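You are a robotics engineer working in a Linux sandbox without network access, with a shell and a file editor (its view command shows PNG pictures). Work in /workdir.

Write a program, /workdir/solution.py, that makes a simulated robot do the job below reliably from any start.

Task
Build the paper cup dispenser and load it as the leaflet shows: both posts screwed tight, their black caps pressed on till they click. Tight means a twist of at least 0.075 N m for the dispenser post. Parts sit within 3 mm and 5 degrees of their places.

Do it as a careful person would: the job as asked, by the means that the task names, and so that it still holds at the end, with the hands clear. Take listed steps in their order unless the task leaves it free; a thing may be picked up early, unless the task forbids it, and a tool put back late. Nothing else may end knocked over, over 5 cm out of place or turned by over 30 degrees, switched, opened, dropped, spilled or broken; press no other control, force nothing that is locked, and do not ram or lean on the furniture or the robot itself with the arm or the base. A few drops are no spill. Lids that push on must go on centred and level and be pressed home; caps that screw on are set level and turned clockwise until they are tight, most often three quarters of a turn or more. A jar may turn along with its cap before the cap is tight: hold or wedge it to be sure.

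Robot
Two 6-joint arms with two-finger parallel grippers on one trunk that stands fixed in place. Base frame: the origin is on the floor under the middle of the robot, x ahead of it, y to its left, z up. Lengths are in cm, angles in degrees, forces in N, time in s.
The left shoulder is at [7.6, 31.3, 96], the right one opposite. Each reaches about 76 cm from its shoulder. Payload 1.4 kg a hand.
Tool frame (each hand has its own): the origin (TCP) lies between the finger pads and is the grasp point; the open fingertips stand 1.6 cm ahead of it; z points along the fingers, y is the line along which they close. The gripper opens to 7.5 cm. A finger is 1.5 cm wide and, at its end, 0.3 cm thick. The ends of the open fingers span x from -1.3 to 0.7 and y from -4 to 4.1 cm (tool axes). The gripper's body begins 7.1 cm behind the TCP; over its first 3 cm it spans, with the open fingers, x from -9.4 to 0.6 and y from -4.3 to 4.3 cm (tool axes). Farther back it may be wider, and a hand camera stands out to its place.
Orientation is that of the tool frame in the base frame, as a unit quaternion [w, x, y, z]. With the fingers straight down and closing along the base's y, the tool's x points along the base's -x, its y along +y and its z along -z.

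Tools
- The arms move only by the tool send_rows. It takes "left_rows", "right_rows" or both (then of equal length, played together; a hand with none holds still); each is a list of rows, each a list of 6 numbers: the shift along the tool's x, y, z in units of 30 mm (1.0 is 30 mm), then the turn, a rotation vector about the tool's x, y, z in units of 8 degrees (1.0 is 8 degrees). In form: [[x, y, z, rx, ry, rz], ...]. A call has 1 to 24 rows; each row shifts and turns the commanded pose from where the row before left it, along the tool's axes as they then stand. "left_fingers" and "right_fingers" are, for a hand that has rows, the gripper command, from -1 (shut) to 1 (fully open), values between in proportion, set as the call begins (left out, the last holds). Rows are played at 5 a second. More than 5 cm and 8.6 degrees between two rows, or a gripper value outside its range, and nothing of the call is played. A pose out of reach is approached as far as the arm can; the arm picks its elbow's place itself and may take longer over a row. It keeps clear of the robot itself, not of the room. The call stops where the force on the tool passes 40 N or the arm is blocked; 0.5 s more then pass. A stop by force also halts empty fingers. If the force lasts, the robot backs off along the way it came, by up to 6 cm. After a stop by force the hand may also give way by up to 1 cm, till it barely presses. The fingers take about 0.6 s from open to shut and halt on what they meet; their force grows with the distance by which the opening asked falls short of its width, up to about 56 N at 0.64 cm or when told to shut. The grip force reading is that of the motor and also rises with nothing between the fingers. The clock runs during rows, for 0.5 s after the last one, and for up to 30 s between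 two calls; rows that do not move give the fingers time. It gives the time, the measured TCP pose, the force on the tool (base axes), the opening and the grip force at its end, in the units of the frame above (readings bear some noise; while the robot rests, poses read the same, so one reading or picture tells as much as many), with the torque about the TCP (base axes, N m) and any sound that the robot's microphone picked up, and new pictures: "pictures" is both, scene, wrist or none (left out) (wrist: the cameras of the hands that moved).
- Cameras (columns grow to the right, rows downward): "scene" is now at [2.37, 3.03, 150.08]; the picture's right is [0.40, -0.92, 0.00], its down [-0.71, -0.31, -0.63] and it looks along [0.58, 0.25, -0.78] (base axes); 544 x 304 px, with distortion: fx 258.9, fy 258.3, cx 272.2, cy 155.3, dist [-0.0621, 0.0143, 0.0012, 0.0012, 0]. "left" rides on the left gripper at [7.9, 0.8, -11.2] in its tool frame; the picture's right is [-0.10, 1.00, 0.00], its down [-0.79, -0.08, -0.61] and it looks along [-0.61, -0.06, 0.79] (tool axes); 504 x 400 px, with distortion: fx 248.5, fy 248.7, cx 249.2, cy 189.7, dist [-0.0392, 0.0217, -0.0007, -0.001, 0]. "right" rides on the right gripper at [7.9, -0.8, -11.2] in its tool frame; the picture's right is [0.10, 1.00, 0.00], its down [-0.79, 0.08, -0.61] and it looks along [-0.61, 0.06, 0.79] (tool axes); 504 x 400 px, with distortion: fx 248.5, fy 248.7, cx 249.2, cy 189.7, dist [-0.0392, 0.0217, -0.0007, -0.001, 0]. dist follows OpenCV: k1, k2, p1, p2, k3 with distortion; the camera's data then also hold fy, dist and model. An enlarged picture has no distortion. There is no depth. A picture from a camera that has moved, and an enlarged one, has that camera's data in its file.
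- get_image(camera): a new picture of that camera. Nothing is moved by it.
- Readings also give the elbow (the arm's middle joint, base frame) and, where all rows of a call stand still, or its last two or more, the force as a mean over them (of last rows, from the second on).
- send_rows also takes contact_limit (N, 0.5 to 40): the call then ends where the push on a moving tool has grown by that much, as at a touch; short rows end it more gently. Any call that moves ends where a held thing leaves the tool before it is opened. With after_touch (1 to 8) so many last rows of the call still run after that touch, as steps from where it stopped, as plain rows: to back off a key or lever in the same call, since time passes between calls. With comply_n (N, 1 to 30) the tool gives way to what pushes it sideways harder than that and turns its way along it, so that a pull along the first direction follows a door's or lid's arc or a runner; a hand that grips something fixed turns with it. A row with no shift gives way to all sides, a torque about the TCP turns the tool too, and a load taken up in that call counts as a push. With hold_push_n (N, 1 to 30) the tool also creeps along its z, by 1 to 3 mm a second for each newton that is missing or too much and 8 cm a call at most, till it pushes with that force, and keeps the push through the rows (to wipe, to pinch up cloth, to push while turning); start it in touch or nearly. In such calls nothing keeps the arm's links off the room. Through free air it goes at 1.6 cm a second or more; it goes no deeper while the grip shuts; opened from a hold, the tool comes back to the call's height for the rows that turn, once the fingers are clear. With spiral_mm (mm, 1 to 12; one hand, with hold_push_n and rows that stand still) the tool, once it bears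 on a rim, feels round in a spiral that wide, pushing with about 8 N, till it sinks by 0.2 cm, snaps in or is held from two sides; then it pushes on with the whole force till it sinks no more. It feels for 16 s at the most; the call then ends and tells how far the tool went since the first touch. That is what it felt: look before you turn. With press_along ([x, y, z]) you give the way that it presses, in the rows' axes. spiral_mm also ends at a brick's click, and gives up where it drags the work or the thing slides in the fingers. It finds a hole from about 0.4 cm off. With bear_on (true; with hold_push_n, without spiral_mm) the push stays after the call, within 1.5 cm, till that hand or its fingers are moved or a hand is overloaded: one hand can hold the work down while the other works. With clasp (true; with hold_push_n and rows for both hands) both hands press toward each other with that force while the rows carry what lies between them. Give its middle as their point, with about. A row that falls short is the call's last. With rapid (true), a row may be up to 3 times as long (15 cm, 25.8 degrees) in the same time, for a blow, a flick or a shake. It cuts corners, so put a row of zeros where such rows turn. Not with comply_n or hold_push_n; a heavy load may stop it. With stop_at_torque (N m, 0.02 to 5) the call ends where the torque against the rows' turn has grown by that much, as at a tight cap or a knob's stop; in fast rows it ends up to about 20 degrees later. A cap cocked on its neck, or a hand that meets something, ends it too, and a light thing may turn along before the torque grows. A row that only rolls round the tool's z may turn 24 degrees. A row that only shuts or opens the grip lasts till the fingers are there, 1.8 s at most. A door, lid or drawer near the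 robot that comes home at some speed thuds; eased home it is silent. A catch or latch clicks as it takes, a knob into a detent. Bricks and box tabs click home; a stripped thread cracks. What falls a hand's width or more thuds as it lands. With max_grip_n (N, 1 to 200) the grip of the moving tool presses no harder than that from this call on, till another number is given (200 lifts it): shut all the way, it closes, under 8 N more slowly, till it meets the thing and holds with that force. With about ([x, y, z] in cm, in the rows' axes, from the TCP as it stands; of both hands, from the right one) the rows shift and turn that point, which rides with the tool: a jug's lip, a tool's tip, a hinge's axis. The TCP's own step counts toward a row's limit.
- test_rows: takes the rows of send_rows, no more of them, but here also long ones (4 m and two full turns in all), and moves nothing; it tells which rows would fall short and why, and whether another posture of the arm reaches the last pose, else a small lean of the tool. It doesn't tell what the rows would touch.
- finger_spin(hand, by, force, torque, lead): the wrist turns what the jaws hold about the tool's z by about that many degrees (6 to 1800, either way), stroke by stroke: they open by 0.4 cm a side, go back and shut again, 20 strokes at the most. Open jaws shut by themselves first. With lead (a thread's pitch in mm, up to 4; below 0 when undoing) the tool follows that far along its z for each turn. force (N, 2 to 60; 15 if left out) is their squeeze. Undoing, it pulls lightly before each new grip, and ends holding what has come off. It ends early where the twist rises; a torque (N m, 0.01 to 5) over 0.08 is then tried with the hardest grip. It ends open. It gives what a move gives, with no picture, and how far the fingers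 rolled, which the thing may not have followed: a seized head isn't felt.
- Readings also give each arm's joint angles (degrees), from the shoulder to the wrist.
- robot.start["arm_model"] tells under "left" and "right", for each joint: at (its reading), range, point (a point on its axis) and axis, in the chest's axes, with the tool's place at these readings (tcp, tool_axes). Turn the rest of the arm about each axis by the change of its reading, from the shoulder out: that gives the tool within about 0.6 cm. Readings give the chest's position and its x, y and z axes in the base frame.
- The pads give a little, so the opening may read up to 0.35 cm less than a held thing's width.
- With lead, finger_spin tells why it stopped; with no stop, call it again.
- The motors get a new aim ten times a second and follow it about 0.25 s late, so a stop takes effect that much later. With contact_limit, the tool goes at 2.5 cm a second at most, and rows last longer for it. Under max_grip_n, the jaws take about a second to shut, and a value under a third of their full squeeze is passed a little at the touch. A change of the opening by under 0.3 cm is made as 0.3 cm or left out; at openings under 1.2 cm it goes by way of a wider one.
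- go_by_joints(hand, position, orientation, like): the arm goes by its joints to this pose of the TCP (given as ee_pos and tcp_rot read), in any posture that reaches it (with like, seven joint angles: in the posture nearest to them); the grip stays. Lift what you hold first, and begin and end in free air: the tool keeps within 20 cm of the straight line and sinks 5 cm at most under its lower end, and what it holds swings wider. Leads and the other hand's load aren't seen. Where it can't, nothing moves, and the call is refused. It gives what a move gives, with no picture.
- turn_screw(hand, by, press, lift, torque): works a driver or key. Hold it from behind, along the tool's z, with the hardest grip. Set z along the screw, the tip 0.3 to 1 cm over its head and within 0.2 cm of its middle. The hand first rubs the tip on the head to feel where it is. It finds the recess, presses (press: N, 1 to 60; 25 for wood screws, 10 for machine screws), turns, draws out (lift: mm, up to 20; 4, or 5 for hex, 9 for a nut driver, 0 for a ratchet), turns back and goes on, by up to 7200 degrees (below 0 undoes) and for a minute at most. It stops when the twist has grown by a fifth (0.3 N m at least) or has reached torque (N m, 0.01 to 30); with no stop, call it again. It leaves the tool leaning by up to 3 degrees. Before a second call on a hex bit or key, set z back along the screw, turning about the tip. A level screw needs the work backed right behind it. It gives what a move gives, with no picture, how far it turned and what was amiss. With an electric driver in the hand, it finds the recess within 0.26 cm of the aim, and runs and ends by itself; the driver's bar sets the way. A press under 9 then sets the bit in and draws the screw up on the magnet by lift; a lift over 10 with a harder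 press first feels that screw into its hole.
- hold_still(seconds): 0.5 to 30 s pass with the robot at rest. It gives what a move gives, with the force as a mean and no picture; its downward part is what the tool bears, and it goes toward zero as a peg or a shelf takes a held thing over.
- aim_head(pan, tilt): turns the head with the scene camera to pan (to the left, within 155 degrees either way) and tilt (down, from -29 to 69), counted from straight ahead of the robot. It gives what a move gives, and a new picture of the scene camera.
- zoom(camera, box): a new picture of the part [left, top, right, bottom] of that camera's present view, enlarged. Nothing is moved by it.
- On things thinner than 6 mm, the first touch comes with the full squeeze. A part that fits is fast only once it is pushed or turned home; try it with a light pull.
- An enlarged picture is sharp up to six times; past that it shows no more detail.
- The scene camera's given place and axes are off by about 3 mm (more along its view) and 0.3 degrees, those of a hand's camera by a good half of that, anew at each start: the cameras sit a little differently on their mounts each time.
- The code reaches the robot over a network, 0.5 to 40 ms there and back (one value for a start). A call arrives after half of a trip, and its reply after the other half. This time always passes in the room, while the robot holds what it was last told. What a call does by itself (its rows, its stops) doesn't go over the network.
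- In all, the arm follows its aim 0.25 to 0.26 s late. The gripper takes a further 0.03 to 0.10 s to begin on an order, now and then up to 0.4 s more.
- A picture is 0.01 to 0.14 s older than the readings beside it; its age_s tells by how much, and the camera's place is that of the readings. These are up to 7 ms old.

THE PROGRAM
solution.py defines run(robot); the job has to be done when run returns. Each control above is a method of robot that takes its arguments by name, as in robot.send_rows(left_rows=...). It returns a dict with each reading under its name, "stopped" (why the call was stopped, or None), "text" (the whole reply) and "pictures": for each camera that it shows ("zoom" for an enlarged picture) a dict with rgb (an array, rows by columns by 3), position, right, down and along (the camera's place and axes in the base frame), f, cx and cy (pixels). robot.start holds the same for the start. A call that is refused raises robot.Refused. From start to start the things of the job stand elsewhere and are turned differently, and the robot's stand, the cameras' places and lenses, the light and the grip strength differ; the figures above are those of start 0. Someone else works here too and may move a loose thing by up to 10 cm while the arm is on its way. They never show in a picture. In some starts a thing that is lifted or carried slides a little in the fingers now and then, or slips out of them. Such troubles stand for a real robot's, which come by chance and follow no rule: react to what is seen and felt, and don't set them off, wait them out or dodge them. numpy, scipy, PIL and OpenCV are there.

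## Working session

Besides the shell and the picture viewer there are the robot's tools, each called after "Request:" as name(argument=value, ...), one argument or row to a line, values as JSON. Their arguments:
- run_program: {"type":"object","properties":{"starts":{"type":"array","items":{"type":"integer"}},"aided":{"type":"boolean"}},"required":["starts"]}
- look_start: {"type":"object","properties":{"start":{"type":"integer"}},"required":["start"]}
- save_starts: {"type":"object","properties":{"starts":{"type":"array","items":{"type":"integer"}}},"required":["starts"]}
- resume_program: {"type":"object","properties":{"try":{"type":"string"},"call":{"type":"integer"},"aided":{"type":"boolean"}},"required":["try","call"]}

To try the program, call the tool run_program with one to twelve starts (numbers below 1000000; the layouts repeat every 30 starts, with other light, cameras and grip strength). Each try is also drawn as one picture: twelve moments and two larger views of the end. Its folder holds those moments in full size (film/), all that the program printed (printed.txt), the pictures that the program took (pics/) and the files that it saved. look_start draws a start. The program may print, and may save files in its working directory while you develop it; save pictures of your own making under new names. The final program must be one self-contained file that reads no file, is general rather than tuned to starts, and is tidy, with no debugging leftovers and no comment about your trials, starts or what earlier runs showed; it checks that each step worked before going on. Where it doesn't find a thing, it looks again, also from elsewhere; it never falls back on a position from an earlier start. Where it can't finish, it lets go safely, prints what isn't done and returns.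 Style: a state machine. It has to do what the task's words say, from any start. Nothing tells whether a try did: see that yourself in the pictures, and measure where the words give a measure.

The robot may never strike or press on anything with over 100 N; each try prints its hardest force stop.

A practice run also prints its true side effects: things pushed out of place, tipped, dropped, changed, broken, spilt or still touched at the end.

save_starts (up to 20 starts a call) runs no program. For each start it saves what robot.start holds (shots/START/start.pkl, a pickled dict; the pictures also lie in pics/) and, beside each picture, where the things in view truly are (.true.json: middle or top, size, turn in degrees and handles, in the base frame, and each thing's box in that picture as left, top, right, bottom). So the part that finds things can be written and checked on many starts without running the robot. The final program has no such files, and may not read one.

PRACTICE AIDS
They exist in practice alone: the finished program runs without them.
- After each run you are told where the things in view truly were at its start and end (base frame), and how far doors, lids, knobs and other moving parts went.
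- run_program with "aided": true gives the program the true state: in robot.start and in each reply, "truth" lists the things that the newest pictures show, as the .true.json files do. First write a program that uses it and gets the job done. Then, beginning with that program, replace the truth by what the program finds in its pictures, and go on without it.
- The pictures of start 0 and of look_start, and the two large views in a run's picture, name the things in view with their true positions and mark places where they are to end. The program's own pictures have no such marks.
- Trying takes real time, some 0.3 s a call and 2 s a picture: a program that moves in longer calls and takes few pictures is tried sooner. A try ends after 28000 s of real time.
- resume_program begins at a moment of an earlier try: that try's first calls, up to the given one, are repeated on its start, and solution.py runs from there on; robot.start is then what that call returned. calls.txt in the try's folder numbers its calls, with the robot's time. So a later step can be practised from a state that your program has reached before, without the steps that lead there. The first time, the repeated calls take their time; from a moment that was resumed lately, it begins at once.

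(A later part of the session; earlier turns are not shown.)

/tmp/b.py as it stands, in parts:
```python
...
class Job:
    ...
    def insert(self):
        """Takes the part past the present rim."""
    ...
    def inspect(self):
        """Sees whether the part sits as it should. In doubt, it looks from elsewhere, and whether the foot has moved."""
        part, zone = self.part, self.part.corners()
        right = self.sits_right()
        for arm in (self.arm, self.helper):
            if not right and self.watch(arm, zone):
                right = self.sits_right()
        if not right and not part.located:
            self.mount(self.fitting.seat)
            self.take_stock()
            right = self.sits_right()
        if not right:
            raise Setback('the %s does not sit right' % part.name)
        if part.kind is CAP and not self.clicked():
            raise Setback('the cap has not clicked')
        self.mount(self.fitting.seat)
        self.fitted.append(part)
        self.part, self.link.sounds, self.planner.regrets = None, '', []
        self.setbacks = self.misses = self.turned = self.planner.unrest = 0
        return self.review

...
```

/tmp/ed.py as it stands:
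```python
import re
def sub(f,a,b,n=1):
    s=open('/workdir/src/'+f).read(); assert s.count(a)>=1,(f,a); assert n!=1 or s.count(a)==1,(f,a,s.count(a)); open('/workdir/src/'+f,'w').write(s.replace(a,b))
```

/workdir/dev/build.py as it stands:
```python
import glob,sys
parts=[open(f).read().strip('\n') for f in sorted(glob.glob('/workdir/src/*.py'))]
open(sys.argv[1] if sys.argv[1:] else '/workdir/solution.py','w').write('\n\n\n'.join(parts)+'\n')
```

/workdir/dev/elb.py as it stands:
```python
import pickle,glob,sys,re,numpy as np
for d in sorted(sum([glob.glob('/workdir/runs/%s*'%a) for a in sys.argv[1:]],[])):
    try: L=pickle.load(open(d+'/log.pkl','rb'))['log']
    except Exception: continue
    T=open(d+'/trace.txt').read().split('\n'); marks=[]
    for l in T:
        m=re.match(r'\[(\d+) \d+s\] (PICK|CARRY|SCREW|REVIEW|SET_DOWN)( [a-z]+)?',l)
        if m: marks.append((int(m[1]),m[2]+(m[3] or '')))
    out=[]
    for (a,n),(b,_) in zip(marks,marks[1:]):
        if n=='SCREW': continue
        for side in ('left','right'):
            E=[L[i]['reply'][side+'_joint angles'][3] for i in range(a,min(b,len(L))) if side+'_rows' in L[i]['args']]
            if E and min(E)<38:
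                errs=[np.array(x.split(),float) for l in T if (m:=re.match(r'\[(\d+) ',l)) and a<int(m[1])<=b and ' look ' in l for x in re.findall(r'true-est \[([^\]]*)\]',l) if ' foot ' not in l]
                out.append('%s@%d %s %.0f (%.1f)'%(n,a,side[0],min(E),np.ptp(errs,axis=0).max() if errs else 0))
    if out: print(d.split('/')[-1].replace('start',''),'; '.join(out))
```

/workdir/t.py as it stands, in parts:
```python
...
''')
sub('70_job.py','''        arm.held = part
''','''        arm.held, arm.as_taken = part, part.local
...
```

```bash
cd /workdir; for s in 360 379; do awk '/PICK white/{c=1} /PICK cap/{if(c)exit} c' runs/033_start$s/trace.txt | cut -c1-190; echo; done; python dev/elb.py 033; cat dev/posts.py | head -20
```

```text
[506 767s] PICK white plate left w 7.2 at [-0.25  0.3   1.22] tilt 35 cost 6.6 
[510 785s]   look ['l1', 'l2'] all 0.81 white plate 0.81/454 moved [0.02 0.02 0.02] 0.1 true-est [ 0.6  -0.27 -0.08] tilt 0 z0 1.6
[512 786s]   look ['l2'] all 0.79 white plate 0.77/282 moved [-0.  0.  0.] 0.0 true-est [ 0.61 -0.28 -0.08] tilt 0 z0 1.6
[513 788s]    settle True miss [-0.06  0.02  0.03] lag [-0.21  0.6  -0.35  0.3   0.34  0.25]
[514 789s] LIFT opening 7.04
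[516 790s]   best_of white plate 0.71 from first 0.10 0.7 true-est [ 0.57 -0.28 -0.09] tilt 1 z0 3.7
[516 790s]   look ['l2'] all 0.75 white plate 0.73/239 moved [-0.01  0.01 -0.05] 0.1 off [-30.37   5.51   3.81] lean 1.3 yaw -89.5 true-est [ 0.58 -0.29 -0.04] tilt 1 z0 3.7
[516 790s] REDIRECT
[516 790s] CARRY white plate left w 7.2 at [-0.26  0.19  1.18] tilt 35 cost 0.4 
[518 796s]   best_of white plate 0.63 from first 0.01 0.3 true-est [ 0.68 -0.33 -0.02] tilt 1 z0 22.0
[518 796s]   look ['l2'] all 0.58 white plate 0.64/237 moved [0.05 0.05 0.24] 0.2 off [-0.01  0.05 22.3 ] lean 0.4 yaw 0.0 true-est [ 0.63 -0.38 -0.26] tilt 1 z0 22.0
[520 796s]   look ['l1', 's5'] all 0.56 white plate 0.56/209 moved [ 0.02 -0.01 -0.08] 0.0 off [-0.01  0.03 22.22] lean 0.4 yaw 0.0 true-est [ 0.61 -0.38 -0.28] tilt 1 z0 21.8
[522 796s]   look ['l2', 's6'] all 0.56 white plate 0.64/326 moved [ 0.02  0.01 -0.04] 0.0 off [-0.    0.01 22.18] lean 0.4 yaw 0.0 true-est [ 0.59 -0.39 -0.24] tilt 1 z0 21.8
[524 802s]   look ['r1'] all 0.61 white plate 0.47/36 moved [-0.    0.    0.01] 0.0 off [ 0.06  0.02 22.01] lean 0.5 yaw 0.1 true-est [ 0.6  -0.46 -0.07] tilt 1 z0 21.8
[526 802s]   best_of white plate 0.38 from first 0.79 2.3 true-est [ 0.1  -0.96  0.24] tilt 1 z0 21.8
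[526 802s]   look ['l1', 'r4'] all 0.62 white plate 0.69/403 moved [-0.45 -0.5   0.32] 2.1 off [ 0.07 -0.05 22.02] lean 0.3 yaw 0.2 true-est [ 0.54 -0.46 -0.08] tilt 1 z0 21.8
[526 802s] ALIGN
[529 805s]   look ['l2', 'r5'] all 0.64 white plate 0.72/460 moved [ 0.    0.02 -0.04] 0.2 off [ 0.14  0.15 20.73] lean 1.0 yaw 0.1 true-est [ 0.54 -0.43 -0.09] tilt 0 z0 20.6
[533 809s]    settle True off [ 0.01  0.03 20.2 ] lean 0.8 yaw 0.0 miss [ 0.03 -0.01 -0.05] lag [-0.22  0.57 -0.6   0.06  0.2  -0.3 ]
[535 809s]   look ['l2', 'r5'] all 0.65 white plate 0.72/459 moved [-0.01 -0.05  0.01] 0.1 off [-0.05  0.04 20.21] lean 0.8 yaw -0.1 true-est [ 0.53 -0.44 -0.07] tilt 0 z0 20.1
[541 815s]    settle False off [-0.04  0.03 20.12] lean 1.0 yaw -0.0 miss [0.03 0.04 0.03] lag [ 0.19  0.66 -0.48  0.23  0.19  0.2 ]
[541 815s] INSERT
[546 820s]    feed True off [-0.01 -0.05 19.23] lean 1.8 yaw 0.1 miss [-0.05  0.01 -0.03] lag [ 0.27  0.69 -0.21 -0.37  0.08 -0.27]
[547 821s]    feed True off [-0.03 -0.01 18.1 ] lean 0.8 yaw 0.0 miss [-0.01  0.03  0.4 ] lag [ 0.2  -1.22  0.74 -0.42 -0.27 -0.35]
[549 821s]   look ['l2', 'r5'] all 0.60 white plate 0.64/440 moved [ 0.03 -0.02 -0.  ] 0.1 off [-0.04 -0.04 18.09] lean 0.7 yaw -0.0 true-est [ 0.57 -0.35 -0.16] tilt 0 z0 17.9
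[549 821s] SLIDE
[550 822s]    feed True off [ 0.   -0.07 17.84] lean 0.5 yaw 0.0 miss [-0.07 -0.    0.16] lag [ 0.15 -0.95  0.81 -0.45  0.3  -0.32]
[553 825s]    feed False off [ 0.04 -0.14 17.58] lean 0.3 yaw 0.0 miss [-0.15 -0.04 -0.18] lag [ 0.19  1.31  1.11 -0.85 -0.72 -0.2 ]
[553 825s] RELEASE turned 0
[555 828s] INSPECT
[558 828s]   look ['s6', 'l2', 'r5'] all 0.52 foot 0.57/20 moved [ 0.01  0.01 -0.  ] 0.0 off [ 0.  -0.  17.6] lean 0.4 yaw 0.0 true-est [ 0.73 -0.39  1.14] tilt 0 z0 0.0
[558 828s]   best_of white plate 0.63 from first 0.16 0.3 true-est [ 0.5  -0.42 -0.06] tilt 0 z0 17.6
[558 828s]   look ['s6', 'l2', 'r5'] all 0.61 white plate 0.65/586 moved [-0.02 -0.02  0.02] 0.1 off [-0.   -0.08 17.72] lean 0.6 yaw -0.2 true-est [ 0.52 -0.4  -0.08] tilt 0 z0 17.6
[558 828s] REVIEW
[566 838s]   check board 0.66 board 0.79 foot 0.52 lid 0.57 cups 0.46 cap 0.51 cap 0.47
[566 838s] LOOK_AHEAD
[566 838s] CHOOSE
[569 838s]   best_of cap 0.59 from first 0.05 1.0 true-est [ 0.83 -0.3  -0.13] tilt 0 z0 0.0
[569 838s]   look ['s6', 'l6', 'r6'] all 0.67 foot 0.57/260 moved [ 0.   -0.01 -0.  ] 0.0 true-est [ 0.73 -0.37  1.14] tilt 0 z0 0.0
[572 838s]   best_of cap 0.56 from first 0.05 2.5 true-est [ 0.74 -0.32 -0.06] tilt 0 z0 0.0
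[572 838s]   look ['s6', 'l6', 'r6'] all 0.61 foot 0.62/357 moved [0.01 0.01 0.  ] 0.0 true-est [ 0.72 -0.38  1.14] tilt 0 z0 0.0

[497 713s] PICK white plate right w 2.6 at [-4.85  0.    1.98] tilt 0 cost 6.1 RELAY
[501 730s]   look ['r1', 'r2'] all 0.75 white plate 0.82/363 moved [0.03 0.03 0.02] 0.1 true-est [ 0.34  0.24 -0.08] tilt 0 z0 1.6
[503 731s]   look ['r2'] all 0.83 white plate 0.83/246 moved [ 0.01 -0.   -0.01] 0.1 true-est [ 0.33  0.24 -0.07] tilt 0 z0 1.6
[509 737s]    settle False miss [ 0.15 -0.03  0.13] lag [ 0.13 -0.63 -0.22  0.09 -0.38  0.3 ]
[510 738s] LIFT opening 2.52
[512 739s]   best_of white plate 0.69 from first 0.07 0.2 true-est [ 0.34  0.2  -0.08] tilt 0 z0 4.4
[512 739s]   look ['r2'] all 0.72 white plate 0.75/66 moved [-0.01 -0.04 -0.06] 0.1 off [-32.1    7.04   4.54] lean 0.8 yaw 85.8 true-est [ 0.35  0.24 -0.02] tilt 0 z0 4.4
[512 739s] SET_DOWN
[514 742s]   best_of white plate 0.73 from first 0.41 4.3 true-est [ 0.23  0.03 -0.01] tilt 4 z0 1.9
[514 742s]   look ['r2'] all 0.76 white plate 0.78/73 moved [0.   0.   0.01] 0.0 off [ 0.78 14.83  2.37] lean 4.0 yaw -48.8 true-est [ 0.23  0.03 -0.03] tilt 4 z0 1.9
[515 742s]   look ['r1'] all 0.65 white plate 0.70/43 moved [0.03 0.02 0.03] 0.2 off [ 0.8 14.8  2.4] lean 3.9 yaw -49.0 true-est [ 0.2   0.01 -0.05] tilt 4 z0 1.9
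[517 745s]    settle True off [ 0.64 14.84  0.59] lean 0.4 yaw -48.7 miss [0.13 0.09 0.01] lag [-0.19 -0.8   0.32 -0.27 -0.24  0.27]
[518 746s]    feed False off [ 0.99 14.18  0.39] lean 1.3 yaw -49.0 miss [-0.5  -0.3  -0.69] lag [ 0.    1.36  0.37  0.38 -0.3  -0.38]
[520 748s] REVIEW
[528 754s]   check board 0.70 board 0.72 foot 0.54 lid 0.57 white plate 0.53 cups 0.53 cap 0.50 cap 0.36
[528 754s] LOOK_AHEAD
[528 754s] CHOOSE
[531 754s]   best_of white plate 0.72 from first 0.14 1.6 true-est [ 0.35  0.12 -0.14] tilt 0 z0 0.0
[531 754s]   look ['s5', 'l6', 'r6'] all 0.68 white plate 0.75/681 moved [-0.01  0.02 -0.02] 0.1 true-est [ 0.36  0.1  -0.12] tilt 0 z0 0.0
[531 754s] PICK white plate left w 2.6 at [5.75 0.   1.8 ] tilt -28 cost 2.9 
[535 764s]   look ['l1', 'l2'] all 0.79 white plate 0.84/356 moved [0.02 0.01 0.03] 0.6 true-est [ 0.34  0.09 -0.15] tilt 0 z0 0.0
[537 765s]   look ['l2'] all 0.85 white plate 0.85/241 moved [-0.02  0.   -0.  ] 0.1 true-est [ 0.35  0.09 -0.14] tilt 0 z0 0.0
[543 771s]    settle False miss [-0.09  0.06 -0.01] lag [ 0.2   0.59  0.42  0.46 -0.38  0.3 ]
[544 772s] LIFT opening 2.52
[546 773s]   best_of white plate 0.85 from first 0.34 0.8 true-est [ 0.32  0.15 -0.19] tilt 2 z0 2.4
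[546 773s]   look ['l1'] all 0.87 white plate 0.87/209 moved [0. 0. 0.] 0.1 off [ 1.38 14.77  2.73] lean 2.2 yaw -48.8 true-est [ 0.32  0.15 -0.19] tilt 2 z0 2.4
[546 773s] REDIRECT
[546 773s] CARRY white plate left w 2.6 at [5.8  0.2  1.82] tilt -28 cost 1.0 
[550 786s]   best_of white plate 0.78 from first 0.02 0.6 true-est [ 0.14  0.25 -0.12] tilt 1 z0 21.3
[550 786s]   look ['l1'] all 0.61 white plate 0.80/205 moved [-0.03  0.07 -0.1 ] 0.0 off [ 0.46 -0.04 21.45] lean 0.6 yaw 0.2 true-est [ 0.18  0.17 -0.02] tilt 1 z0 21.3
[552 786s]   look ['l1', 's4'] all 0.57 white plate 0.75/284 moved [ 0.06 -0.01  0.08] 0.4 off [ 0.45 -0.1  21.54] lean 0.6 yaw 0.3 true-est [ 0.12  0.18 -0.1 ] tilt 1 z0 21.3
[554 786s]   look ['l2', 's5'] all 0.58 white plate 0.76/408 moved [ 0.02  0.   -0.  ] 0.1 off [ 0.45 -0.11 21.54] lean 0.6 yaw 0.2 true-est [ 0.1   0.18 -0.1 ] tilt 1 z0 21.3
[556 792s]   look ['r1'] all 0.59 white plate 0.58/64 moved [-0.  0.  0.] 0.0 off [ 0.44 -0.12 21.55] lean 0.6 yaw 0.2 true-est [ 0.09  0.19 -0.11] tilt 1 z0 21.3
[558 792s]   best_of white plate 0.74 from first 0.01 0.2 true-est [ 0.09  0.19 -0.12] tilt 1 z0 21.3
[558 792s]   look ['l1', 'r3'] all 0.62 white plate 0.76/421 moved [ 0.   -0.01  0.  ] 0.1 off [ 0.43 -0.12 21.56] lean 0.7 yaw 0.2 true-est [ 0.09  0.2  -0.12] tilt 1 z0 21.3
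[558 792s] ALIGN
[561 795s]   look ['l2', 'r3'] all 0.64 white plate 0.76/461 moved [-0.    0.02 -0.  ] 0.1 off [-0.05  0.03 21.  ] lean 0.4 yaw -0.1 true-est [ 0.11  0.18 -0.07] tilt 0 z0 20.9
[567 801s]    settle False off [ 0.01 -0.09 20.27] lean 0.9 yaw 0.2 miss [-0.09 -0.02 -0.12] lag [ 0.24 -0.26 -0.1   0.17  0.08 -0.03]
[569 801s]   look ['l2', 'r3'] all 0.64 white plate 0.75/490 moved [-0.03 -0.05 -0.01] 0.1 off [-0.03 -0.06 20.26] lean 0.9 yaw 0.3 true-est [ 0.13  0.16 -0.13] tilt 1 z0 20.1
[573 805s]    settle True off [ 0.   -0.01 20.25] lean 1.0 yaw 0.1 miss [-0.01 -0.   -0.1 ] lag [ 0.22  0.77  0.07 -0.2   0.28  0.3 ]
[573 805s] INSERT
[582 813s]    feed True off [ 0.05  0.03 19.15] lean 2.0 yaw -0.1 miss [ 0.03 -0.05  0.05] lag [ 0.32  1.06 -0.13  0.91  0.69 -0.1 ]
[583 814s]    feed True off [-0.1   0.02 17.58] lean 0.5 yaw -0.4 miss [0.02 0.11 0.92] lag [ 0.38  0.    0.84 -0.34 -0.59  0.06]
[585 814s]   look ['l2', 'r3'] all 0.62 white plate 0.70/465 moved [0.06 0.05 0.17] 0.8 off [-0.06 -0.05 17.75] lean 0.5 yaw -0.5 true-est [ 0.16  0.18 -0.11] tilt 0 z0 17.6
[585 814s] SLIDE
[585 814s]    feed True off [-0.06 -0.05 17.75] lean 0.5 yaw -0.5 miss [-0.05  0.05  0.25] lag [ 0.38  0.    0.84 -0.34 -0.59  0.06]
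[587 816s]    feed False off [-0.13 -0.05 17.72] lean 0.6 yaw -0.3 miss [-0.06  0.13 -0.32] lag [-0.27  0.96  1.35 -1.07  0.82  0.57]
[587 816s] RELEASE turned 0
[589 819s] INSPECT
[592 819s]   look ['s5', 'l2', 'r3'] all 0.48 foot 0.67/83 moved [-0.   -0.03  0.  ] 0.1 off [ 0.   0.  17.6] lean 0.4 yaw 0.0 true-est [0.33 0.16 1.14] tilt 0 z0 0.0
[592 819s]   best_of white plate 0.65 from first 0.14 0.1 true-est [ 0.17  0.19 -0.08] tilt 0 z0 17.6
[592 819s]   look ['s5', 'l2', 'r3'] all 0.64 white plate 0.67/542 moved [-0.01 -0.01 -0.02] 0.1 off [-0.04 -0.04 17.7 ] lean 0.4 yaw -0.2 true-est [ 0.17  0.2  -0.07] tilt 0 z0 17.6
[592 819s] REVIEW
[602 832s]   check board 0.72 board 0.71 foot 0.56 lid 0.57 cups 0.52 cap 0.51 cap 0.37
[602 832s] LOOK_AHEAD
[602 832s] CHOOSE
[605 832s]   best_of cap 0.64 from first 0.08 2.1 true-est [ 0.22  0.06 -0.12] tilt 0 z0 0.8
[605 832s]   look ['s5', 'l6', 'r6'] all 0.67 foot 0.70/69 moved [-0.  0.  0.] 0.0 true-est [0.33 0.16 1.14] tilt 0 z0 0.0
[608 832s]   best_of cap 0.55 from first 0.08 2.1 true-est [ 0.34  0.19 -0.03] tilt 0 z0 0.0
[608 832s]   look ['s5', 'l6', 'r6'] all 0.63 foot 0.67/286 moved [0.   0.02 0.  ] 0.0 true-est [0.33 0.14 1.13] tilt 0 z0 0.0

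import pickle,glob,sys,numpy as np
for d in sorted(sum([glob.glob('/workdir/runs/%s*'%a) for a in sys.argv[1:]],[])):
    L=pickle.load(open(d+'/log.pkl','rb'))['log']; cur=None; rows={}
    for i,e in enumerate(L):
        a=e['args']; r=e['reply']
        if 'stop_at_torque' in a and r.get('truth'):
            side='left' if 'left_rows' in a else 'right'; p=np.array(r[side+'_ee_pos'])
            def yaw(r):
                ts=[x for x in r['truth'] if 'dispenser post' in x['name']]; f=[x for x in r['truth'] if 'foot' in x['name']]
                t=min(ts,key=lambda x:np.hypot(*(x['centre'][:2]-p[:2]))); return t['yaw']-f[0]['yaw'],t['centre'][1]>f[0]['centre'][1]
            try: y0,k=yaw(L[i-1]['reply']); y1,_=yaw(r)
            except Exception: continue
            rows.setdefault(k,[]).append((y0,y1,bool(r['stopped']),r[side+'_torque'][2],len(a[side+'_rows'])))
    for k,R in rows.items():
        tot=0; out=[]; last=R[0][0]
        for y0,y1,st,T,n in R:
            tot+=(last-y1+20)%360-20; last=y1
            if tot>1290 or st: out.append('%d%s(%.2f)'%(tot,'S' if st else '',T))
        print(d.split('_')[-1],'L' if k else 'R',' '.join(out))
```

```bash
cd /workdir; python - <<'E'
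import sys; sys.path.insert(0,'dev')
from ed import *
sub('70_job.py','''"""Sees whether the part sits as it should. In doubt, it looks from elsewhere, and whether the foot has moved."""''','''"""Sees whether the part sits as it should. In doubt, it looks from elsewhere and finds the foot anew."""''')
E
python dev/build.py /tmp/b.py; awk 'length>120' /tmp/b.py; cd dev; python -c "import lab"; du -sh /workdir/runs; df -h /workdir | tail -1
```

```text
18G	/workdir/runs
/dev/vda        252G   20G   62G  25% /
```

Request:
run_program(
  starts=[387,369,363,384,378,366,383,389],
  aided=true,
)

```text
start 387: the program ran to its end; ended at 1068 s after 839 calls; force stops 0; side effects: none; picture: runs/034_start387/film.png
truly, at the start (base frame, cm): dispenser foot middle [51.4, -5.9, 74.1], turned -85.0 degrees; blue ring plate middle [49.3, 27.0, 75.0], turned 0.0 degrees; rubber collar middle [52.3, 16.0, 74.9], turned -90.0 degrees; clear dispenser tube middle [72.1, 12.0, 78.0], turned -115.0 degrees; white ring plate middle [49.3, -34.0, 75.0], turned 0.0 degrees; tasting cup stack middle [66.4, -22.4, 79.4], turned -141.0 degrees; dispenser lid middle [49.2, -24.8, 75.2], turned -38.0 degrees; dispenser post middle [62.8, 28.5, 83.1], turned -90.0 degrees; dispenser post middle [62.8, -35.5, 83.1], turned -90.0 degrees; post cap middle [41.3, 6.6, 74.0], turned 67.0 degrees; post cap middle [41.1, -13.5, 74.0], turned 80.0 degrees; second dispenser parts board middle [53.3, -28.5, 73.9], turned -90.0 degrees; first dispenser parts board middle [53.3, 21.5, 73.9], turned -90.0 degrees
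truly, at the end (base frame, cm): dispenser foot middle [51.2, -6.0, 74.1], turned -87.0 degrees; blue ring plate middle [51.2, -6.0, 81.8], turned -87.0 degrees; rubber collar middle [51.2, -6.1, 82.5], turned -125.0 degrees; clear dispenser tube middle [51.2, -6.1, 87.6], turned -161.0 degrees; white ring plate middle [51.2, -6.1, 91.0], turned 93.0 degrees; tasting cup stack middle [51.3, -6.1, 84.0], turned -126.0 degrees; dispenser lid middle [51.3, -6.1, 93.3], turned -14.0 degrees; dispenser post middle [50.9, -0.8, 83.5], turned -126.0 degrees; dispenser post middle [51.5, -11.2, 83.5], turned -66.0 degrees; post cap middle [50.9, -0.8, 92.4], turned 61.0 degrees; post cap middle [51.5, -11.2, 92.4], turned 93.0 degrees; second dispenser parts board middle [53.3, -28.5, 73.9], turned -90.0 degrees; first dispenser parts board middle [53.3, 21.5, 73.9], turned -90.0 degrees
[839 1068s] END fitted 10
calls 839 real 2497 cpu 203 MB 370 {'aim_head': 3, 'send_rows': 1693, 'zoom': 415}

start 369: the program ran to its end; ended at 1139 s after 883 calls; force stops 0; side effects: none; picture: runs/034_start369/film.png
truly, at the start (base frame, cm): dispenser foot middle [47.6, 13.1, 74.1], turned -112.0 degrees; blue ring plate middle [44.3, 42.0, 75.0], turned 0.0 degrees; rubber collar middle [47.3, 31.0, 74.9], turned -90.0 degrees; clear dispenser tube middle [67.5, 33.2, 78.0], turned -55.0 degrees; white ring plate middle [44.3, -19.0, 75.0], turned 0.0 degrees; tasting cup stack middle [66.7, -3.5, 78.6], turned -127.0 degrees; dispenser lid middle [47.5, -9.9, 75.2], turned -98.0 degrees; dispenser post middle [57.8, 43.5, 83.1], turned -90.0 degrees; dispenser post middle [57.8, -20.5, 83.1], turned -90.0 degrees; post cap middle [32.9, 33.0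, 73.8], turned 81.0 degrees; post cap middle [36.0, 0.2, 74.0], turned 82.0 degrees; first dispenser parts board middle [48.3, 36.5, 73.9], turned -90.0 degrees
truly, at the end (base frame, cm): dispenser foot middle [47.6, 13.0, 74.1], turned -112.0 degrees; blue ring plate middle [47.6, 13.0, 81.8], turned -112.0 degrees; rubber collar middle [47.6, 13.0, 82.5], turned -56.0 degrees; clear dispenser tube middle [47.6, 13.1, 87.6], turned -76.0 degrees; white ring plate middle [47.6, 13.0, 91.0], turned 68.0 degrees; tasting cup stack middle [47.7, 13.1, 84.0], turned -97.0 degrees; dispenser lid middle [47.6, 13.0, 93.3], turned -79.0 degrees; dispenser post middle [49.5, 17.9, 83.5], turned -111.0 degrees; dispenser post middle [45.6, 8.2, 83.5], turned -53.0 degrees; post cap middle [49.5, 17.9, 92.4], turned -92.0 degrees; post cap middle [45.6, 8.2, 92.4], turned 89.0 degrees; first dispenser parts board middle [48.3, 36.5, 73.9], turned -90.0 degrees
[883 1139s] END fitted 10
calls 883 real 2689 cpu 201 MB 369 {'aim_head': 4, 'send_rows': 1854, 'zoom': 443}

start 363: the program ran to its end; ended at 1159 s after 930 calls; force stops 0; side effects: none; picture: runs/034_start363/film.png
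truly, at the start (base frame, cm): dispenser foot middle [50.2, -2.1, 74.1], turned -85.0 degrees; blue ring plate middle [44.8, 31.5, 75.0], turned -2.0 degrees; rubber collar middle [47.4, 20.4, 74.9], turned -92.0 degrees; clear dispenser tube middle [64.8, 16.6, 78.4], turned -85.0 degrees; white ring plate middle [44.3, -29.0, 75.0], turned 0.0 degrees; tasting cup stack middle [61.2, -19.8, 79.4], turned 84.0 degrees; dispenser lid middle [47.1, -19.4, 75.2], turned 120.0 degrees; dispenser post middle [58.3, 32.6, 83.1], turned -92.0 degrees; dispenser post middle [57.8, -30.5, 83.1], turned -90.0 degrees; post cap middle [39.1, 17.0, 74.8], turned -178.0 degrees; post cap middle [39.9, -9.9, 73.8], turned 6.0 degrees; first dispenser parts board middle [48.6, 25.9, 73.9], turned -92.0 degrees; second dispenser parts board middle [48.3, -23.5, 73.9], turned -90.0 degrees
truly, at the end (base frame, cm): dispenser foot middle [50.3, -2.1, 74.1], turned -85.0 degrees; blue ring plate middle [50.3, -2.1, 81.8], turned -85.0 degrees; rubber collar middle [50.3, -2.1, 82.5], turned -113.0 degrees; clear dispenser tube middle [50.3, -2.1, 87.6], turned -132.0 degrees; white ring plate middle [50.3, -2.1, 91.0], turned 95.0 degrees; tasting cup stack middle [50.3, -2.1, 84.0], turned 109.0 degrees; dispenser lid middle [50.4, -2.1, 93.3], turned 145.0 degrees; dispenser post middle [49.9, 3.1, 83.5], turned -119.0 degrees; dispenser post middle [50.7, -7.3, 83.5], turned -67.0 degrees; post cap middle [49.9, 3.1, 92.4], turned 177.0 degrees; post cap middle [50.7, -7.3, 92.4], turned -38.0 degrees; first dispenser parts board middle [48.6, 25.9, 73.9], turned -92.0 degrees; second dispenser parts board middle [48.3, -23.5, 73.9], turned -90.0 degrees
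[930 1159s] END fitted 10
calls 930 real 2793 cpu 217 MB 376 {'aim_head': 3, 'send_rows': 1936, 'zoom': 429}

start 384: the program ran to its end; ended at 1330 s after 1097 calls; force stops 0; side effects: none; picture: runs/034_start384/film.png
truly, at the start (base frame, cm): dispenser foot middle [46.8, 13.0, 74.1], turned -89.0 degrees; blue ring plate middle [43.6, 41.9, 75.0], turned -3.0 degrees; rubber collar middle [42.8, 31.7, 74.9], turned 21.0 degrees; clear dispenser tube middle [55.3, 36.0, 78.8], turned 55.0 degrees; white ring plate middle [44.3, -19.0, 75.0], turned 0.0 degrees; tasting cup stack middle [56.3, 12.4, 75.4], turned -42.0 degrees; dispenser lid middle [41.3, -7.6, 75.2], turned -84.0 degrees; dispenser post middle [57.2, 42.7, 83.1], turned -93.0 degrees; dispenser post middle [57.8, -20.5, 83.1], turned -90.0 degrees; post cap middle [34.2, 26.3, 74.8], turned 138.0 degrees; post cap middle [35.5, -9.4, 74.8], turned -87.0 degrees; second dispenser parts board middle [48.3, -13.5, 73.9], turned -90.0 degrees; first dispenser parts board middle [47.3, 36.2, 73.9], turned -93.0 degrees
truly, at the end (base frame, cm): dispenser foot middle [46.9, 13.0, 74.1], turned -89.0 degrees; blue ring plate middle [46.9, 13.1, 81.8], turned -89.0 degrees; rubber collar middle [47.0, 13.0, 82.5], turned -17.0 degrees; clear dispenser tube middle [47.0, 13.0, 87.6], turned 3.0 degrees; white ring plate middle [46.9, 13.0, 91.0], turned 91.0 degrees; tasting cup stack middle [47.0, 13.0, 84.0], turned -47.0 degrees; dispenser lid middle [47.0, 13.0, 93.3], turned -53.0 degrees; dispenser post middle [46.8, 18.2, 83.5], turned -121.0 degrees; dispenser post middle [47.0, 7.8, 83.5], turned -59.0 degrees; post cap middle [47.0, 7.8, 92.4], turned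 -153.0 degrees; post cap middle [46.8, 18.2, 92.4], turned -10.0 degrees; first dispenser parts board middle [47.3, 36.2, 73.9], turned -93.0 degrees
[530 785s]    ! ['stopped in row 6 (right hand): the held thing left the tool; the commanded pose is now the measured one']
[530] carry: Setback: a move was stopped in row 6 (right hand): the held thing left the tool.
[690] inspect: Setback: the cap has not clicked.
[703] pick: Setback: the cap is not where it was.
[797 1059s]    ! ['heard: thud']
[1097 1330s] END fitted 10
calls 1097 real 3093 cpu 281 MB 378 {'aim_head': 3, 'send_rows': 2099, 'zoom': 519}

start 378: the program ran to its end; ended at 1152 s after 883 calls; force stops 0; side effects: none; picture: runs/034_start378/film.png
truly, at the start (base frame, cm): dispenser foot middle [46.9, -5.7, 74.1], turned -93.0 degrees; blue ring plate middle [44.3, 27.0, 75.0], turned 0.0 degrees; rubber collar middle [47.3, 16.0, 74.9], turned -90.0 degrees; clear dispenser tube middle [66.2, 16.8, 76.8], turned 69.0 degrees; white ring plate middle [43.8, -33.5, 75.0], turned 0.0 degrees; tasting cup stack middle [69.9, -29.2, 78.6], turned -158.0 degrees; dispenser lid middle [48.4, -22.5, 75.2], turned 127.0 degrees; dispenser post middle [57.8, 28.5, 83.1], turned -90.0 degrees; dispenser post middle [57.3, -35.0, 83.1], turned -90.0 degrees; post cap middle [33.4, 26.2, 73.8], turned 88.0 degrees; post cap middle [40.1, -18.3, 74.8], turned -30.0 degrees; second dispenser parts board middle [47.8, -28.0, 73.9], turned -90.0 degrees; first dispenser parts board middle [48.3, 21.5, 73.9], turned -90.0 degrees
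truly, at the end (base frame, cm): dispenser foot middle [47.0, -5.7, 74.1], turned -92.0 degrees; blue ring plate middle [47.0, -5.7, 81.8], turned -92.0 degrees; rubber collar middle [47.0, -5.6, 82.5], turned -97.0 degrees; clear dispenser tube middle [47.0, -5.6, 87.6], turned -145.0 degrees; white ring plate middle [47.0, -5.6, 91.0], turned 88.0 degrees; tasting cup stack middle [47.0, -5.7, 84.0], turned -131.0 degrees; dispenser lid middle [47.0, -5.6, 93.3], turned 146.0 degrees; dispenser post middle [47.2, -0.5, 83.5], turned -123.0 degrees; dispenser post middle [46.8, -10.9, 83.5], turned -48.0 degrees; post cap middle [47.2, -0.5, 92.4], turned -180.0 degrees; post cap middle [46.8, -10.9, 92.4], turned -21.0 degrees; second dispenser parts board middle [47.8, -28.0, 73.9], turned -90.0 degrees; first dispenser parts board middle [48.3, 21.5, 73.9], turned -90.0 degrees
[607] inspect: Setback: the cap has not clicked.
[883 1152s] END fitted 10
calls 883 real 2635 cpu 214 MB 368 {'aim_head': 2, 'send_rows': 1797, 'zoom': 421}

start 366: the program ran to its end; ended at 1515 s after 1232 calls; force stops 0; side effects: none; picture: runs/034_start366/film.png
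truly, at the start (base frame, cm): dispenser foot middle [41.0, 11.0, 74.1], turned -94.0 degrees; blue ring plate middle [39.7, 41.4, 75.0], turned 2.0 degrees; rubber collar middle [40.0, 32.6, 74.9], turned 89.0 degrees; clear dispenser tube middle [56.8, 34.8, 78.8], turned 85.0 degrees; white ring plate middle [39.3, -19.0, 75.0], turned 0.0 degrees; tasting cup stack middle [63.2, -14.2, 78.6], turned -178.0 degrees; dispenser lid middle [40.4, -7.2, 75.2], turned -76.0 degrees; dispenser post middle [53.1, 43.5, 83.1], turned -88.0 degrees; dispenser post middle [52.8, -20.5, 83.1], turned -90.0 degrees; post cap middle [29.4, 34.5, 73.8], turned -93.0 degrees; post cap middle [28.6, -13.3, 74.0], turned 128.0 degrees; second dispenser parts board middle [43.3, -13.5, 73.9], turned -90.0 degrees; first dispenser parts board middle [43.9, 36.1, 73.9], turned -88.0 degrees
truly, at the end (base frame, cm): dispenser foot middle [41.4, 11.2, 74.1], turned -91.0 degrees; blue ring plate middle [41.5, 11.2, 81.8], turned -91.0 degrees; rubber collar middle [41.5, 11.2, 82.5], turned 52.0 degrees; clear dispenser tube middle [41.5, 11.1, 87.6], turned 44.0 degrees; white ring plate middle [41.5, 11.2, 91.0], turned 89.0 degrees; tasting cup stack middle [41.4, 11.2, 84.0], turned -149.0 degrees; dispenser lid middle [41.5, 11.2, 93.3], turned -58.0 degrees; dispenser post middle [41.5, 16.4, 83.5], turned -118.0 degrees; dispenser post middle [41.3, 6.0, 83.5], turned -52.0 degrees; post cap middle [41.3, 6.0, 92.4], turned 63.0 degrees; post cap middle [41.5, 16.4, 92.4], turned -67.0 degrees; first dispenser parts board middle [43.9, 36.1, 73.9], turned -88.0 degrees; second dispenser parts board middle [43.3, -13.5, 73.9], turned -90.0 degrees
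[542 781s]    ! ['heard: thud', 'stopped in row 5 (left hand): the held thing left the tool; the commanded pose is now the measured one']
[542] carry: Setback: a move was stopped in row 5 (left hand): the held thing left the tool.
[825] insert: Setback: the cap does not go in.
[955] insert: Setback: the cap does not go in.
[1232 1515s] END fitted 10
calls 1232 real 3626 cpu 286 MB 364 {'aim_head': 3, 'send_rows': 2630, 'zoom': 509}

start 383: the program ran to its end; ended at 1147 s after 936 calls; force stops 0; side effects: none; picture: runs/034_start383/film.png
truly, at the start (base frame, cm): dispenser foot middle [42.4, 3.5, 74.1], turned -104.0 degrees; blue ring plate middle [39.3, 32.0, 75.0], turned 0.0 degrees; rubber collar middle [42.3, 21.0, 74.9], turned -90.0 degrees; clear dispenser tube middle [51.9, 19.0, 78.8], turned 166.0 degrees; white ring plate middle [34.4, -27.6, 75.0], turned -21.0 degrees; tasting cup stack middle [60.1, -19.4, 78.6], turned -133.0 degrees; dispenser lid middle [42.1, -21.0, 75.2], turned -101.0 degrees; dispenser post middle [52.8, 33.5, 83.1], turned -90.0 degrees; dispenser post middle [46.5, -33.7, 83.1], turned -111.0 degrees; post cap middle [28.3, 25.6, 73.8], turned -77.0 degrees; post cap middle [33.9, -19.3, 74.8], turned 51.0 degrees; second dispenser parts board middle [40.1, -23.9, 73.9], turned -111.0 degrees; first dispenser parts board middle [43.3, 26.5, 73.9], turned -90.0 degrees
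truly, at the end (base frame, cm): dispenser foot middle [42.6, 3.5, 74.1], turned -103.0 degrees; blue ring plate middle [42.6, 3.5, 81.8], turned -104.0 degrees; rubber collar middle [42.5, 3.5, 82.5], turned -20.0 degrees; clear dispenser tube middle [42.5, 3.5, 87.6], turned 160.0 degrees; white ring plate middle [42.5, 3.5, 91.0], turned 77.0 degrees; tasting cup stack middle [42.5, 3.4, 84.1], turned -110.0 degrees; dispenser lid middle [42.5, 3.6, 93.3], turned -74.0 degrees; dispenser post middle [43.8, 8.6, 83.5], turned -126.0 degrees; dispenser post middle [41.3, -1.6, 83.5], turned -65.0 degrees; post cap middle [41.3, -1.6, 92.4], turned -169.0 degrees; post cap middle [43.8, 8.6, 92.4], turned 78.0 degrees; first dispenser parts board middle [43.3, 26.5, 73.9], turned -90.0 degrees; second dispenser parts board middle [40.0, -23.8, 73.9], turned -111.0 degrees
[327] pick: Setback: the collar is not where it was.
[936 1147s] END fitted 10
calls 936 real 2720 cpu 268 MB 355 {'aim_head': 3, 'send_rows': 1784, 'zoom': 454}

start 389: the program ran to its end; ended at 1382 s after 993 calls; force stops 0; side effects: none; picture: runs/034_start389/film.png
truly, at the start (base frame, cm): dispenser foot middle [50.5, 12.2, 74.1], turned -86.0 degrees; blue ring plate middle [45.2, 46.2, 75.0], turned 2.0 degrees; rubber collar middle [42.6, 35.9, 74.9], turned -173.0 degrees; clear dispenser tube middle [62.3, 39.5, 78.8], turned -36.0 degrees; white ring plate middle [44.3, -14.0, 75.0], turned 0.0 degrees; tasting cup stack middle [66.9, -9.1, 76.5], turned -137.0 degrees; dispenser lid middle [44.7, -4.2, 75.2], turned -121.0 degrees; dispenser post middle [58.7, 48.1, 83.1], turned -88.0 degrees; dispenser post middle [57.8, -15.5, 83.1], turned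 -90.0 degrees; post cap middle [36.5, 41.1, 74.8], turned 161.0 degrees; post cap middle [33.1, -0.1, 73.8], turned -92.0 degrees; second dispenser parts board middle [48.3, -8.5, 73.9], turned -90.0 degrees; first dispenser parts board middle [49.4, 40.9, 73.9], turned -88.0 degrees
truly, at the end (base frame, cm): dispenser foot middle [50.6, 12.2, 74.1], turned -86.0 degrees; blue ring plate middle [50.6, 12.2, 81.8], turned -86.0 degrees; rubber collar middle [50.6, 12.2, 82.5], turned 142.0 degrees; clear dispenser tube middle [50.6, 12.1, 87.6], turned -83.0 degrees; white ring plate middle [50.6, 12.2, 91.0], turned -86.0 degrees; tasting cup stack middle [50.7, 12.1, 84.0], turned -127.0 degrees; dispenser lid middle [50.6, 12.2, 93.3], turned -107.0 degrees; dispenser post middle [50.2, 17.4, 83.5], turned -123.0 degrees; dispenser post middle [51.0, 7.0, 83.5], turned -66.0 degrees; post cap middle [50.2, 17.4, 92.4], turned 128.0 degrees; post cap middle [51.0, 7.0, 92.4], turned 103.0 degrees; first dispenser parts board middle [49.4, 40.9, 73.9], turned -88.0 degrees
[993 1382s] END fitted 10
calls 993 real 2969 cpu 248 MB 370 {'aim_head': 3, 'send_rows': 2097, 'zoom': 427}
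```

```bash
cd /workdir; python dev/posts.py 034; python dev/elb.py 034; cat dev/t.sh; dev/t.sh 034_start384 505 545 170; echo; dev/t.sh 034_start384 640 830 150 | grep -v "look\|best_of"
```

```text
start363 L 1364(0.05) 1433S(-0.06) 1436S(-0.01) 1441S(-0.05)
start363 R 1360(0.08) 1438S(-0.06) 1441S(-0.07) 1442S(-0.04)
start366 L 1201S(-0.03) 1281S(-0.04) 1353S(-0.02) 1424S(-0.05) 1439S(-0.05) 1440S(-0.05)
start366 R 1357(0.09) 1431(0.15) 1435S(0.02) 1440(0.15) 1440S(-0.11)
start369 L 1369(0.08) 1434S(-0.07) 1440S(-0.03) 1440S(-0.10)
start369 R 1317(0.02) 1407(0.13) 1435(0.12) 1440(0.16) 1440(0.24) 1440(0.13) 1440(0.15) 1440(0.15) 1440(0.22) 1440S(-0.08) 1440(0.23) 1440S(-0.06)
start378 L 1312(0.06) 1423(0.10) 1440S(-0.01) 1440(0.10) 1440(0.00) 1440S(-0.05)
start378 R 1367(0.07) 1433S(-0.11) 1434S(-0.08) 1436S(-0.05)
start383 L 1366(0.11) 1431S(-0.04) 1443S(-0.01) 1442S(-0.04)
start383 R 1362(0.08) 1434(0.05) 1440S(-0.03) 1440S(-0.03)
start384 L 1366(0.08) 1433S(-0.09) 1440S(0.00) 1440S(-0.03)
start384 R 1319(0.06) 1387(0.03) 1436S(-0.06) 1442(0.16) 1442S(-0.07) 1442S(-0.05)
start387 L 1323(0.07) 1434(0.14) 1438S(-0.07) 1441S(-0.08)
start387 R 1371(0.05) 1441S(-0.02) 1437S(-0.18) 1440S(-0.07)
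start389 L 1364(0.07) 1440(0.15) 1443(0.10) 1443S(-0.09) 1443S(-0.03)
start389 R 1316(0.10) 1368(0.10) 1420(0.15) 1435(0.15) 1437(0.17) 1440(0.15) 1441(0.08) 1441(0.23) 1441(0.22) 1441(0.18) 1441(0.18) 1441(0.19) 1441(0.15) 1441(0.21) 1441(0.14) 1441(0.14) 1441(0.15) 1441(0.21) 1441(0.16) 1441(0.23) 1441S(-0.02) 1441S(-0.06)
#!/bin/bash
# usage: t.sh run first last
awk -v a=$2 -v b=$3 '{n=substr($1,2)+0; if(n>=a&&n<=b)print}' /workdir/runs/$1*/trace.txt | sed -e 's/  */ /g; s/\[ /[/g; s/ \]/]/g; s/true-est/T/; s/ yaw 0.0//; s/hand out of reach, approached as far as the arm can/OOR/' | cut -c1-${4:-190}
[507 757s] look ['s5', 'l2', 'r2'] all 0.60 foot 0.60/63 moved [0.02 -0.02 -0.] 0.1 off [-0. 0. 9.6] lean 0.3 T [0.78 -0.15 1.14] tilt 0 z0 0.0
[507 757s] best_of tube 0.41 from first 0.22 0.1 T [0.67 -0.13 -0.08] tilt 0 z0 9.6
[507 757s] look ['s5', 'l2', 'r2'] all 0.57 tube 0.42/320 moved [0.01 -0. 0.02] 0.0 off [-0.09 -0.12 9.73] lean 0.4 T [0.67 -0.13 -0.1] tilt 0 z0 9.6
[507 757s] REVIEW
[516 768s] check board 0.70 board 0.81 foot 0.53 lid 0.67 white plate 0.63 cups 0.38 cap 0.35 cap 0.31
[516 768s] LOOK_AHEAD
[516 768s] CHOOSE
[519 768s] best_of white plate 0.78 from first 0.12 0.2 T [0.66 0.02 0.07] tilt 0 z0 1.6
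[519 768s] look ['s5', 'l6', 'r5'] all 0.70 foot 0.00/0 moved [-0. -0. -0.] 0.0 T [0.78 -0.15 1.14] tilt 0 z0 0.0
[519 768s] PICK white plate right w 2.6 at [-5.49 0. 1.17] tilt 42 cost 1.9 
[523 777s] look ['r1', 'r4'] all 0.72 white plate 0.81/473 moved [0.02 -0.02 -0.04] 0.2 T [0.74 -0.01 0.] tilt 0 z0 1.6
[525 779s] look ['r3'] all 0.76 white plate 0.79/265 moved [-0. -0.01 0.01] 0.0 T [0.74 -0.01 -0.] tilt 0 z0 1.6
[526 780s] settle True miss [-0.04 0.02 0.05] lag [-0.11 0.56 -0.34 -0.15 0.16 0.23]
[527 781s] LIFT opening 2.49
[529 782s] best_of white plate 0.72 from first 0.11 0.4 T [0.7 -0.11 0.01] tilt 0 z0 4.6
[529 782s] look ['r3'] all 0.79 white plate 0.75/108 moved [0.02 -0.04 0.03] 0.2 off [-32.01 3.2 4.71] lean 0.6 yaw 88.4 T [0.68 -0.07 -0.01] tilt 0 z0 4.6
[529 782s] REDIRECT
[529 782s] CARRY white plate right w 2.6 at [-5.43 -0.05 1.19] tilt 42 cost 0.7 
[530 785s] ! ['stopped in row 6 (right hand): the held thing left the tool; the commanded pose is now the measured one']
[530 785s] SETBACK in carry white plate a move was stopped in row 6 (right hand): the held thing left the tool
[530 785s] RECOVER
[531 786s] REVIEW
[539 791s] check board 0.72 board 0.80 foot 0.53 lid 0.68 cups 0.39 cap 0.34 cap 0.31

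[640 886s] LIFT opening 1.57
[642 888s] REDIRECT
[642 888s] CARRY cap left w 1.7 at [1.13 -0.09 2.18] tilt -26 cost 0.6 
[653 901s] ALIGN
[658 905s] settle True off [0. -0.01 20.37] lean 0.4 miss [-0.01 -0. -0.22] lag [0.16 0.62 -0.15 0.11 -0.33 0.3]
[663 909s] settle True off [0.01 -0.01 20.31] lean 0.8 miss [-0.01 -0.01 -0.16] lag [-0.19 0.65 -0.14 0.03 -0.34 0.3]
[663 909s] INSERT
[673 918s] feed False off [-0.08 0.02 19.55] lean 0.9 miss [0.01 0.08 -0.35] lag [-0.22 1.73 0.33 -1.12 1.34 -0.02]
[674 923s] wiggle 0.8 off [-0.07 0.03 19.08] lean 1.5 lag [-0.31 0.96 0.34 -1.03 1.45 0.18]
[674 923s] feed True off [-0.07 0.03 19.08] lean 1.5 miss [0.03 0.08 0.12] lag [-0.31 0.96 0.34 -1.03 1.45 0.18]
[674 923s] feed True off [-0.07 0.03 19.08] lean 1.5 miss [0.03 0.08 0.02] lag [-0.31 0.96 0.34 -1.03 1.45 0.18]
[676 923s] SLIDE
[678 925s] feed False off [0.01 0.01 18.9] lean 0.9 miss [0.01 -0.01 -0.1] lag [-0.76 1.15 1.3 -1.7 1.3 0.44]
[679 930s] wiggle 0.8 off [-0. 0.02 18.88] lean 1.3 lag [-0.91 1.3 0.82 -1.21 1.73 0.54]
[679 930s] feed False off [-0. 0.02 18.88] lean 1.3 miss [0.02 0. -0.08] lag [-0.91 1.3 0.82 -1.21 1.73 0.54]
[680 936s] wiggle 1.3 off [-0.01 0.02 18.88] lean 1.3 lag [-0.89 1.28 0.85 -1.27 1.71 0.43]
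[680 936s] feed False off [-0.01 0.02 18.88] lean 1.3 miss [0.02 0.01 -0.08] lag [-0.89 1.28 0.85 -1.27 1.71 0.43]
[681 941s] wiggle 1.8 off [-0. 0.02 18.9] lean 1.3 lag [-0.91 1.37 0.75 -1.17 1.73 0.43]
[681 941s] feed False off [-0. 0.02 18.9] lean 1.3 miss [0.02 0. -0.1] lag [-0.91 1.37 0.75 -1.17 1.73 0.43]
[681 941s] feed False off [-0. 0.02 18.9] lean 1.3 miss [0.02 0. -0.75] lag [-0.91 1.37 0.75 -1.17 1.73 0.43]
[681 941s] PRESS
[682 943s] press 10 off [0. 0.02 18.86] lean 1.4 lag [-0.95 1.29 0.75 -1.18 1.82 0.44]
[683 946s] press 15 off [-0. 0. 18.87] lean 1.5 lag [-0.98 1.28 0.73 -1.09 1.91 0.64]
[684 949s] press 20 off [0.01 0.01 18.88] lean 1.5 lag [-0.99 1.28 0.76 -1.16 1.91 0.53]
[685 952s] press 24 off [0.04 0.02 18.84] lean 1.5 lag [-1.04 1.2 0.76 -1.18 1.93 0.64]
[685 952s] RELEASE turned 0
[687 954s] INSPECT
[690 954s] SETBACK in inspect cap the cap has not clicked
[690 954s] RECOVER
[690 954s] REVIEW
[699 967s] check board 0.74 board 0.82 foot 0.58 lid 0.66 cups 0.38 cap 0.34
[699 967s] LOOK_AHEAD
[699 967s] CHOOSE
[699 967s] PICK cap left w 1.7 at [-0.18 0. 2.24] tilt 21 cost 0.6 
[703 973s] SETBACK in pick cap the cap is not where it was
[703 973s] RECOVER
[703 973s] REVIEW
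[711 978s] check board 0.74 board 0.82 foot 0.57 lid 0.67 cups 0.38 cap 0.34
[728 978s] find cap 0.20 [28.62 10.43 73.54] lean 89 T [6.88 -19.83 1.26] tilt 0 z0 0.8
[728 978s] LOOK_AHEAD
[731 978s] CHOOSE
[734 978s] PICK cap left w 1.7 at [-0.07 0. 2.26] tilt 14 cost 0.5 
[743 1002s] settle True miss [0.03 -0.06 0.07] lag [-0.18 -0.62 -0.3 0.2 0.25 -0.2]
[744 1002s] LIFT opening 1.57
[746 1004s] REDIRECT
[746 1004s] CARRY cap left w 1.7 at [-0.12 -0.02 2.12] tilt 14 cost 0.1 
[756 1013s] ALIGN
[765 1020s] settle False off [1.27 -0.7 19.61] lean 3.8 miss [-0.67 -1.28 0.54] lag [-0.63 2.91 1.95 -0.58 -2.4 -0.08]
[775 1027s] settle False off [-0.38 0.08 19.91] lean 2.8 miss [0.07 0.38 0.24] lag [0.19 -1.12 0.28 0.27 -4.5 0.3]
[783 1033s] settle False off [-0.12 0.27 19.96] lean 1.9 miss [0.27 0.13 0.19] lag [0.38 -1.3 -0.54 -0.52 0.49 -0.3]
[783 1033s] INSERT
[794 1044s] feed False off [0.01 -0.1 19.78] lean 1.8 miss [-0.1 -0.01 -0.58] lag [0.28 2.01 0.27 -0.63 0.8 0.73]
[795 1049s] wiggle 0.8 off [0.12 -0.16 19.81] lean 2.0 lag [0.28 1.78 0.66 -1.01 0.36 0.33]
[795 1049s] feed False off [0.12 -0.16 19.81] lean 2.0 miss [-0.16 -0.12 -0.61] lag [0.28 1.78 0.66 -1.01 0.36 0.33]
[796 1054s] wiggle 1.3 off [0.11 -0.15 19.81] lean 2.1 lag [0.54 1.79 0.64 -1.04 0.09 0.23]
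[796 1054s] feed False off [0.11 -0.15 19.81] lean 2.1 miss [-0.15 -0.11 -0.61] lag [0.54 1.79 0.64 -1.04 0.09 0.23]
[797 1059s] ! ['heard: thud']
[797 1059s] wiggle 1.8 off [-0.08 -0.75 19.7] lean 1.0 lag [0.28 1.58 0.55 0.48 0.27 0.23]
[797 1059s] feed False off [-0.08 -0.75 19.7] lean 1.0 miss [-0.75 0.06 -0.49] lag [0.28 1.58 0.55 0.48 0.27 0.23]
[801 1060s] ALIGN
[810 1067s] settle False off [0.09 0.07 20.15] lean 0.5 miss [0.07 -0.09 -0.] lag [-0.19 -0.45 -0.13 0.2 0.23 -0.]
[817 1072s] settle True off [-0. 0. 20.2] lean 0.7 miss [0. 0. -0.05] lag [-0.19 -0.4 -0.13 0.17 0.23 0.16]
[817 1072s] INSERT
[822 1077s] feed True off [-0.02 -0. 19.16] lean 1.5 miss [-0. 0.02 0.04] lag [-0.32 0.59 -0.16 -0.19 0.62 0.3]
[823 1078s] feed True off [-0.01 -0.02 18.91] lean 0.4 miss [-0.02 0.01 0.19] lag [-0.18 -0.69 0.26 -0.03 -0.28 -0.23]
[825 1078s] SLIDE
[826 1079s] feed True off [-0.01 -0.04 18.64] lean 0.4 miss [-0.04 0. 0.17] lag [-0.16 0.4 0.46 -0.23 0.19 0.16]
[828 1081s] feed True off [-0.01 -0.03 18.58] lean 0.2 miss [-0.03 0.01 -0.03] lag [-0.08 1.26 0.37 -0.28 0.19 0.17]
[828 1081s] PRESS
[829 1084s] ! ['heard: snap']
[829 1084s] press 10 off [0.04 0.01 18.46] lean 0.1 lag [-0.08 1.15 0.28 -0.27 0.09 0.07]
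[829 1084s] RELEASE turned 0
```

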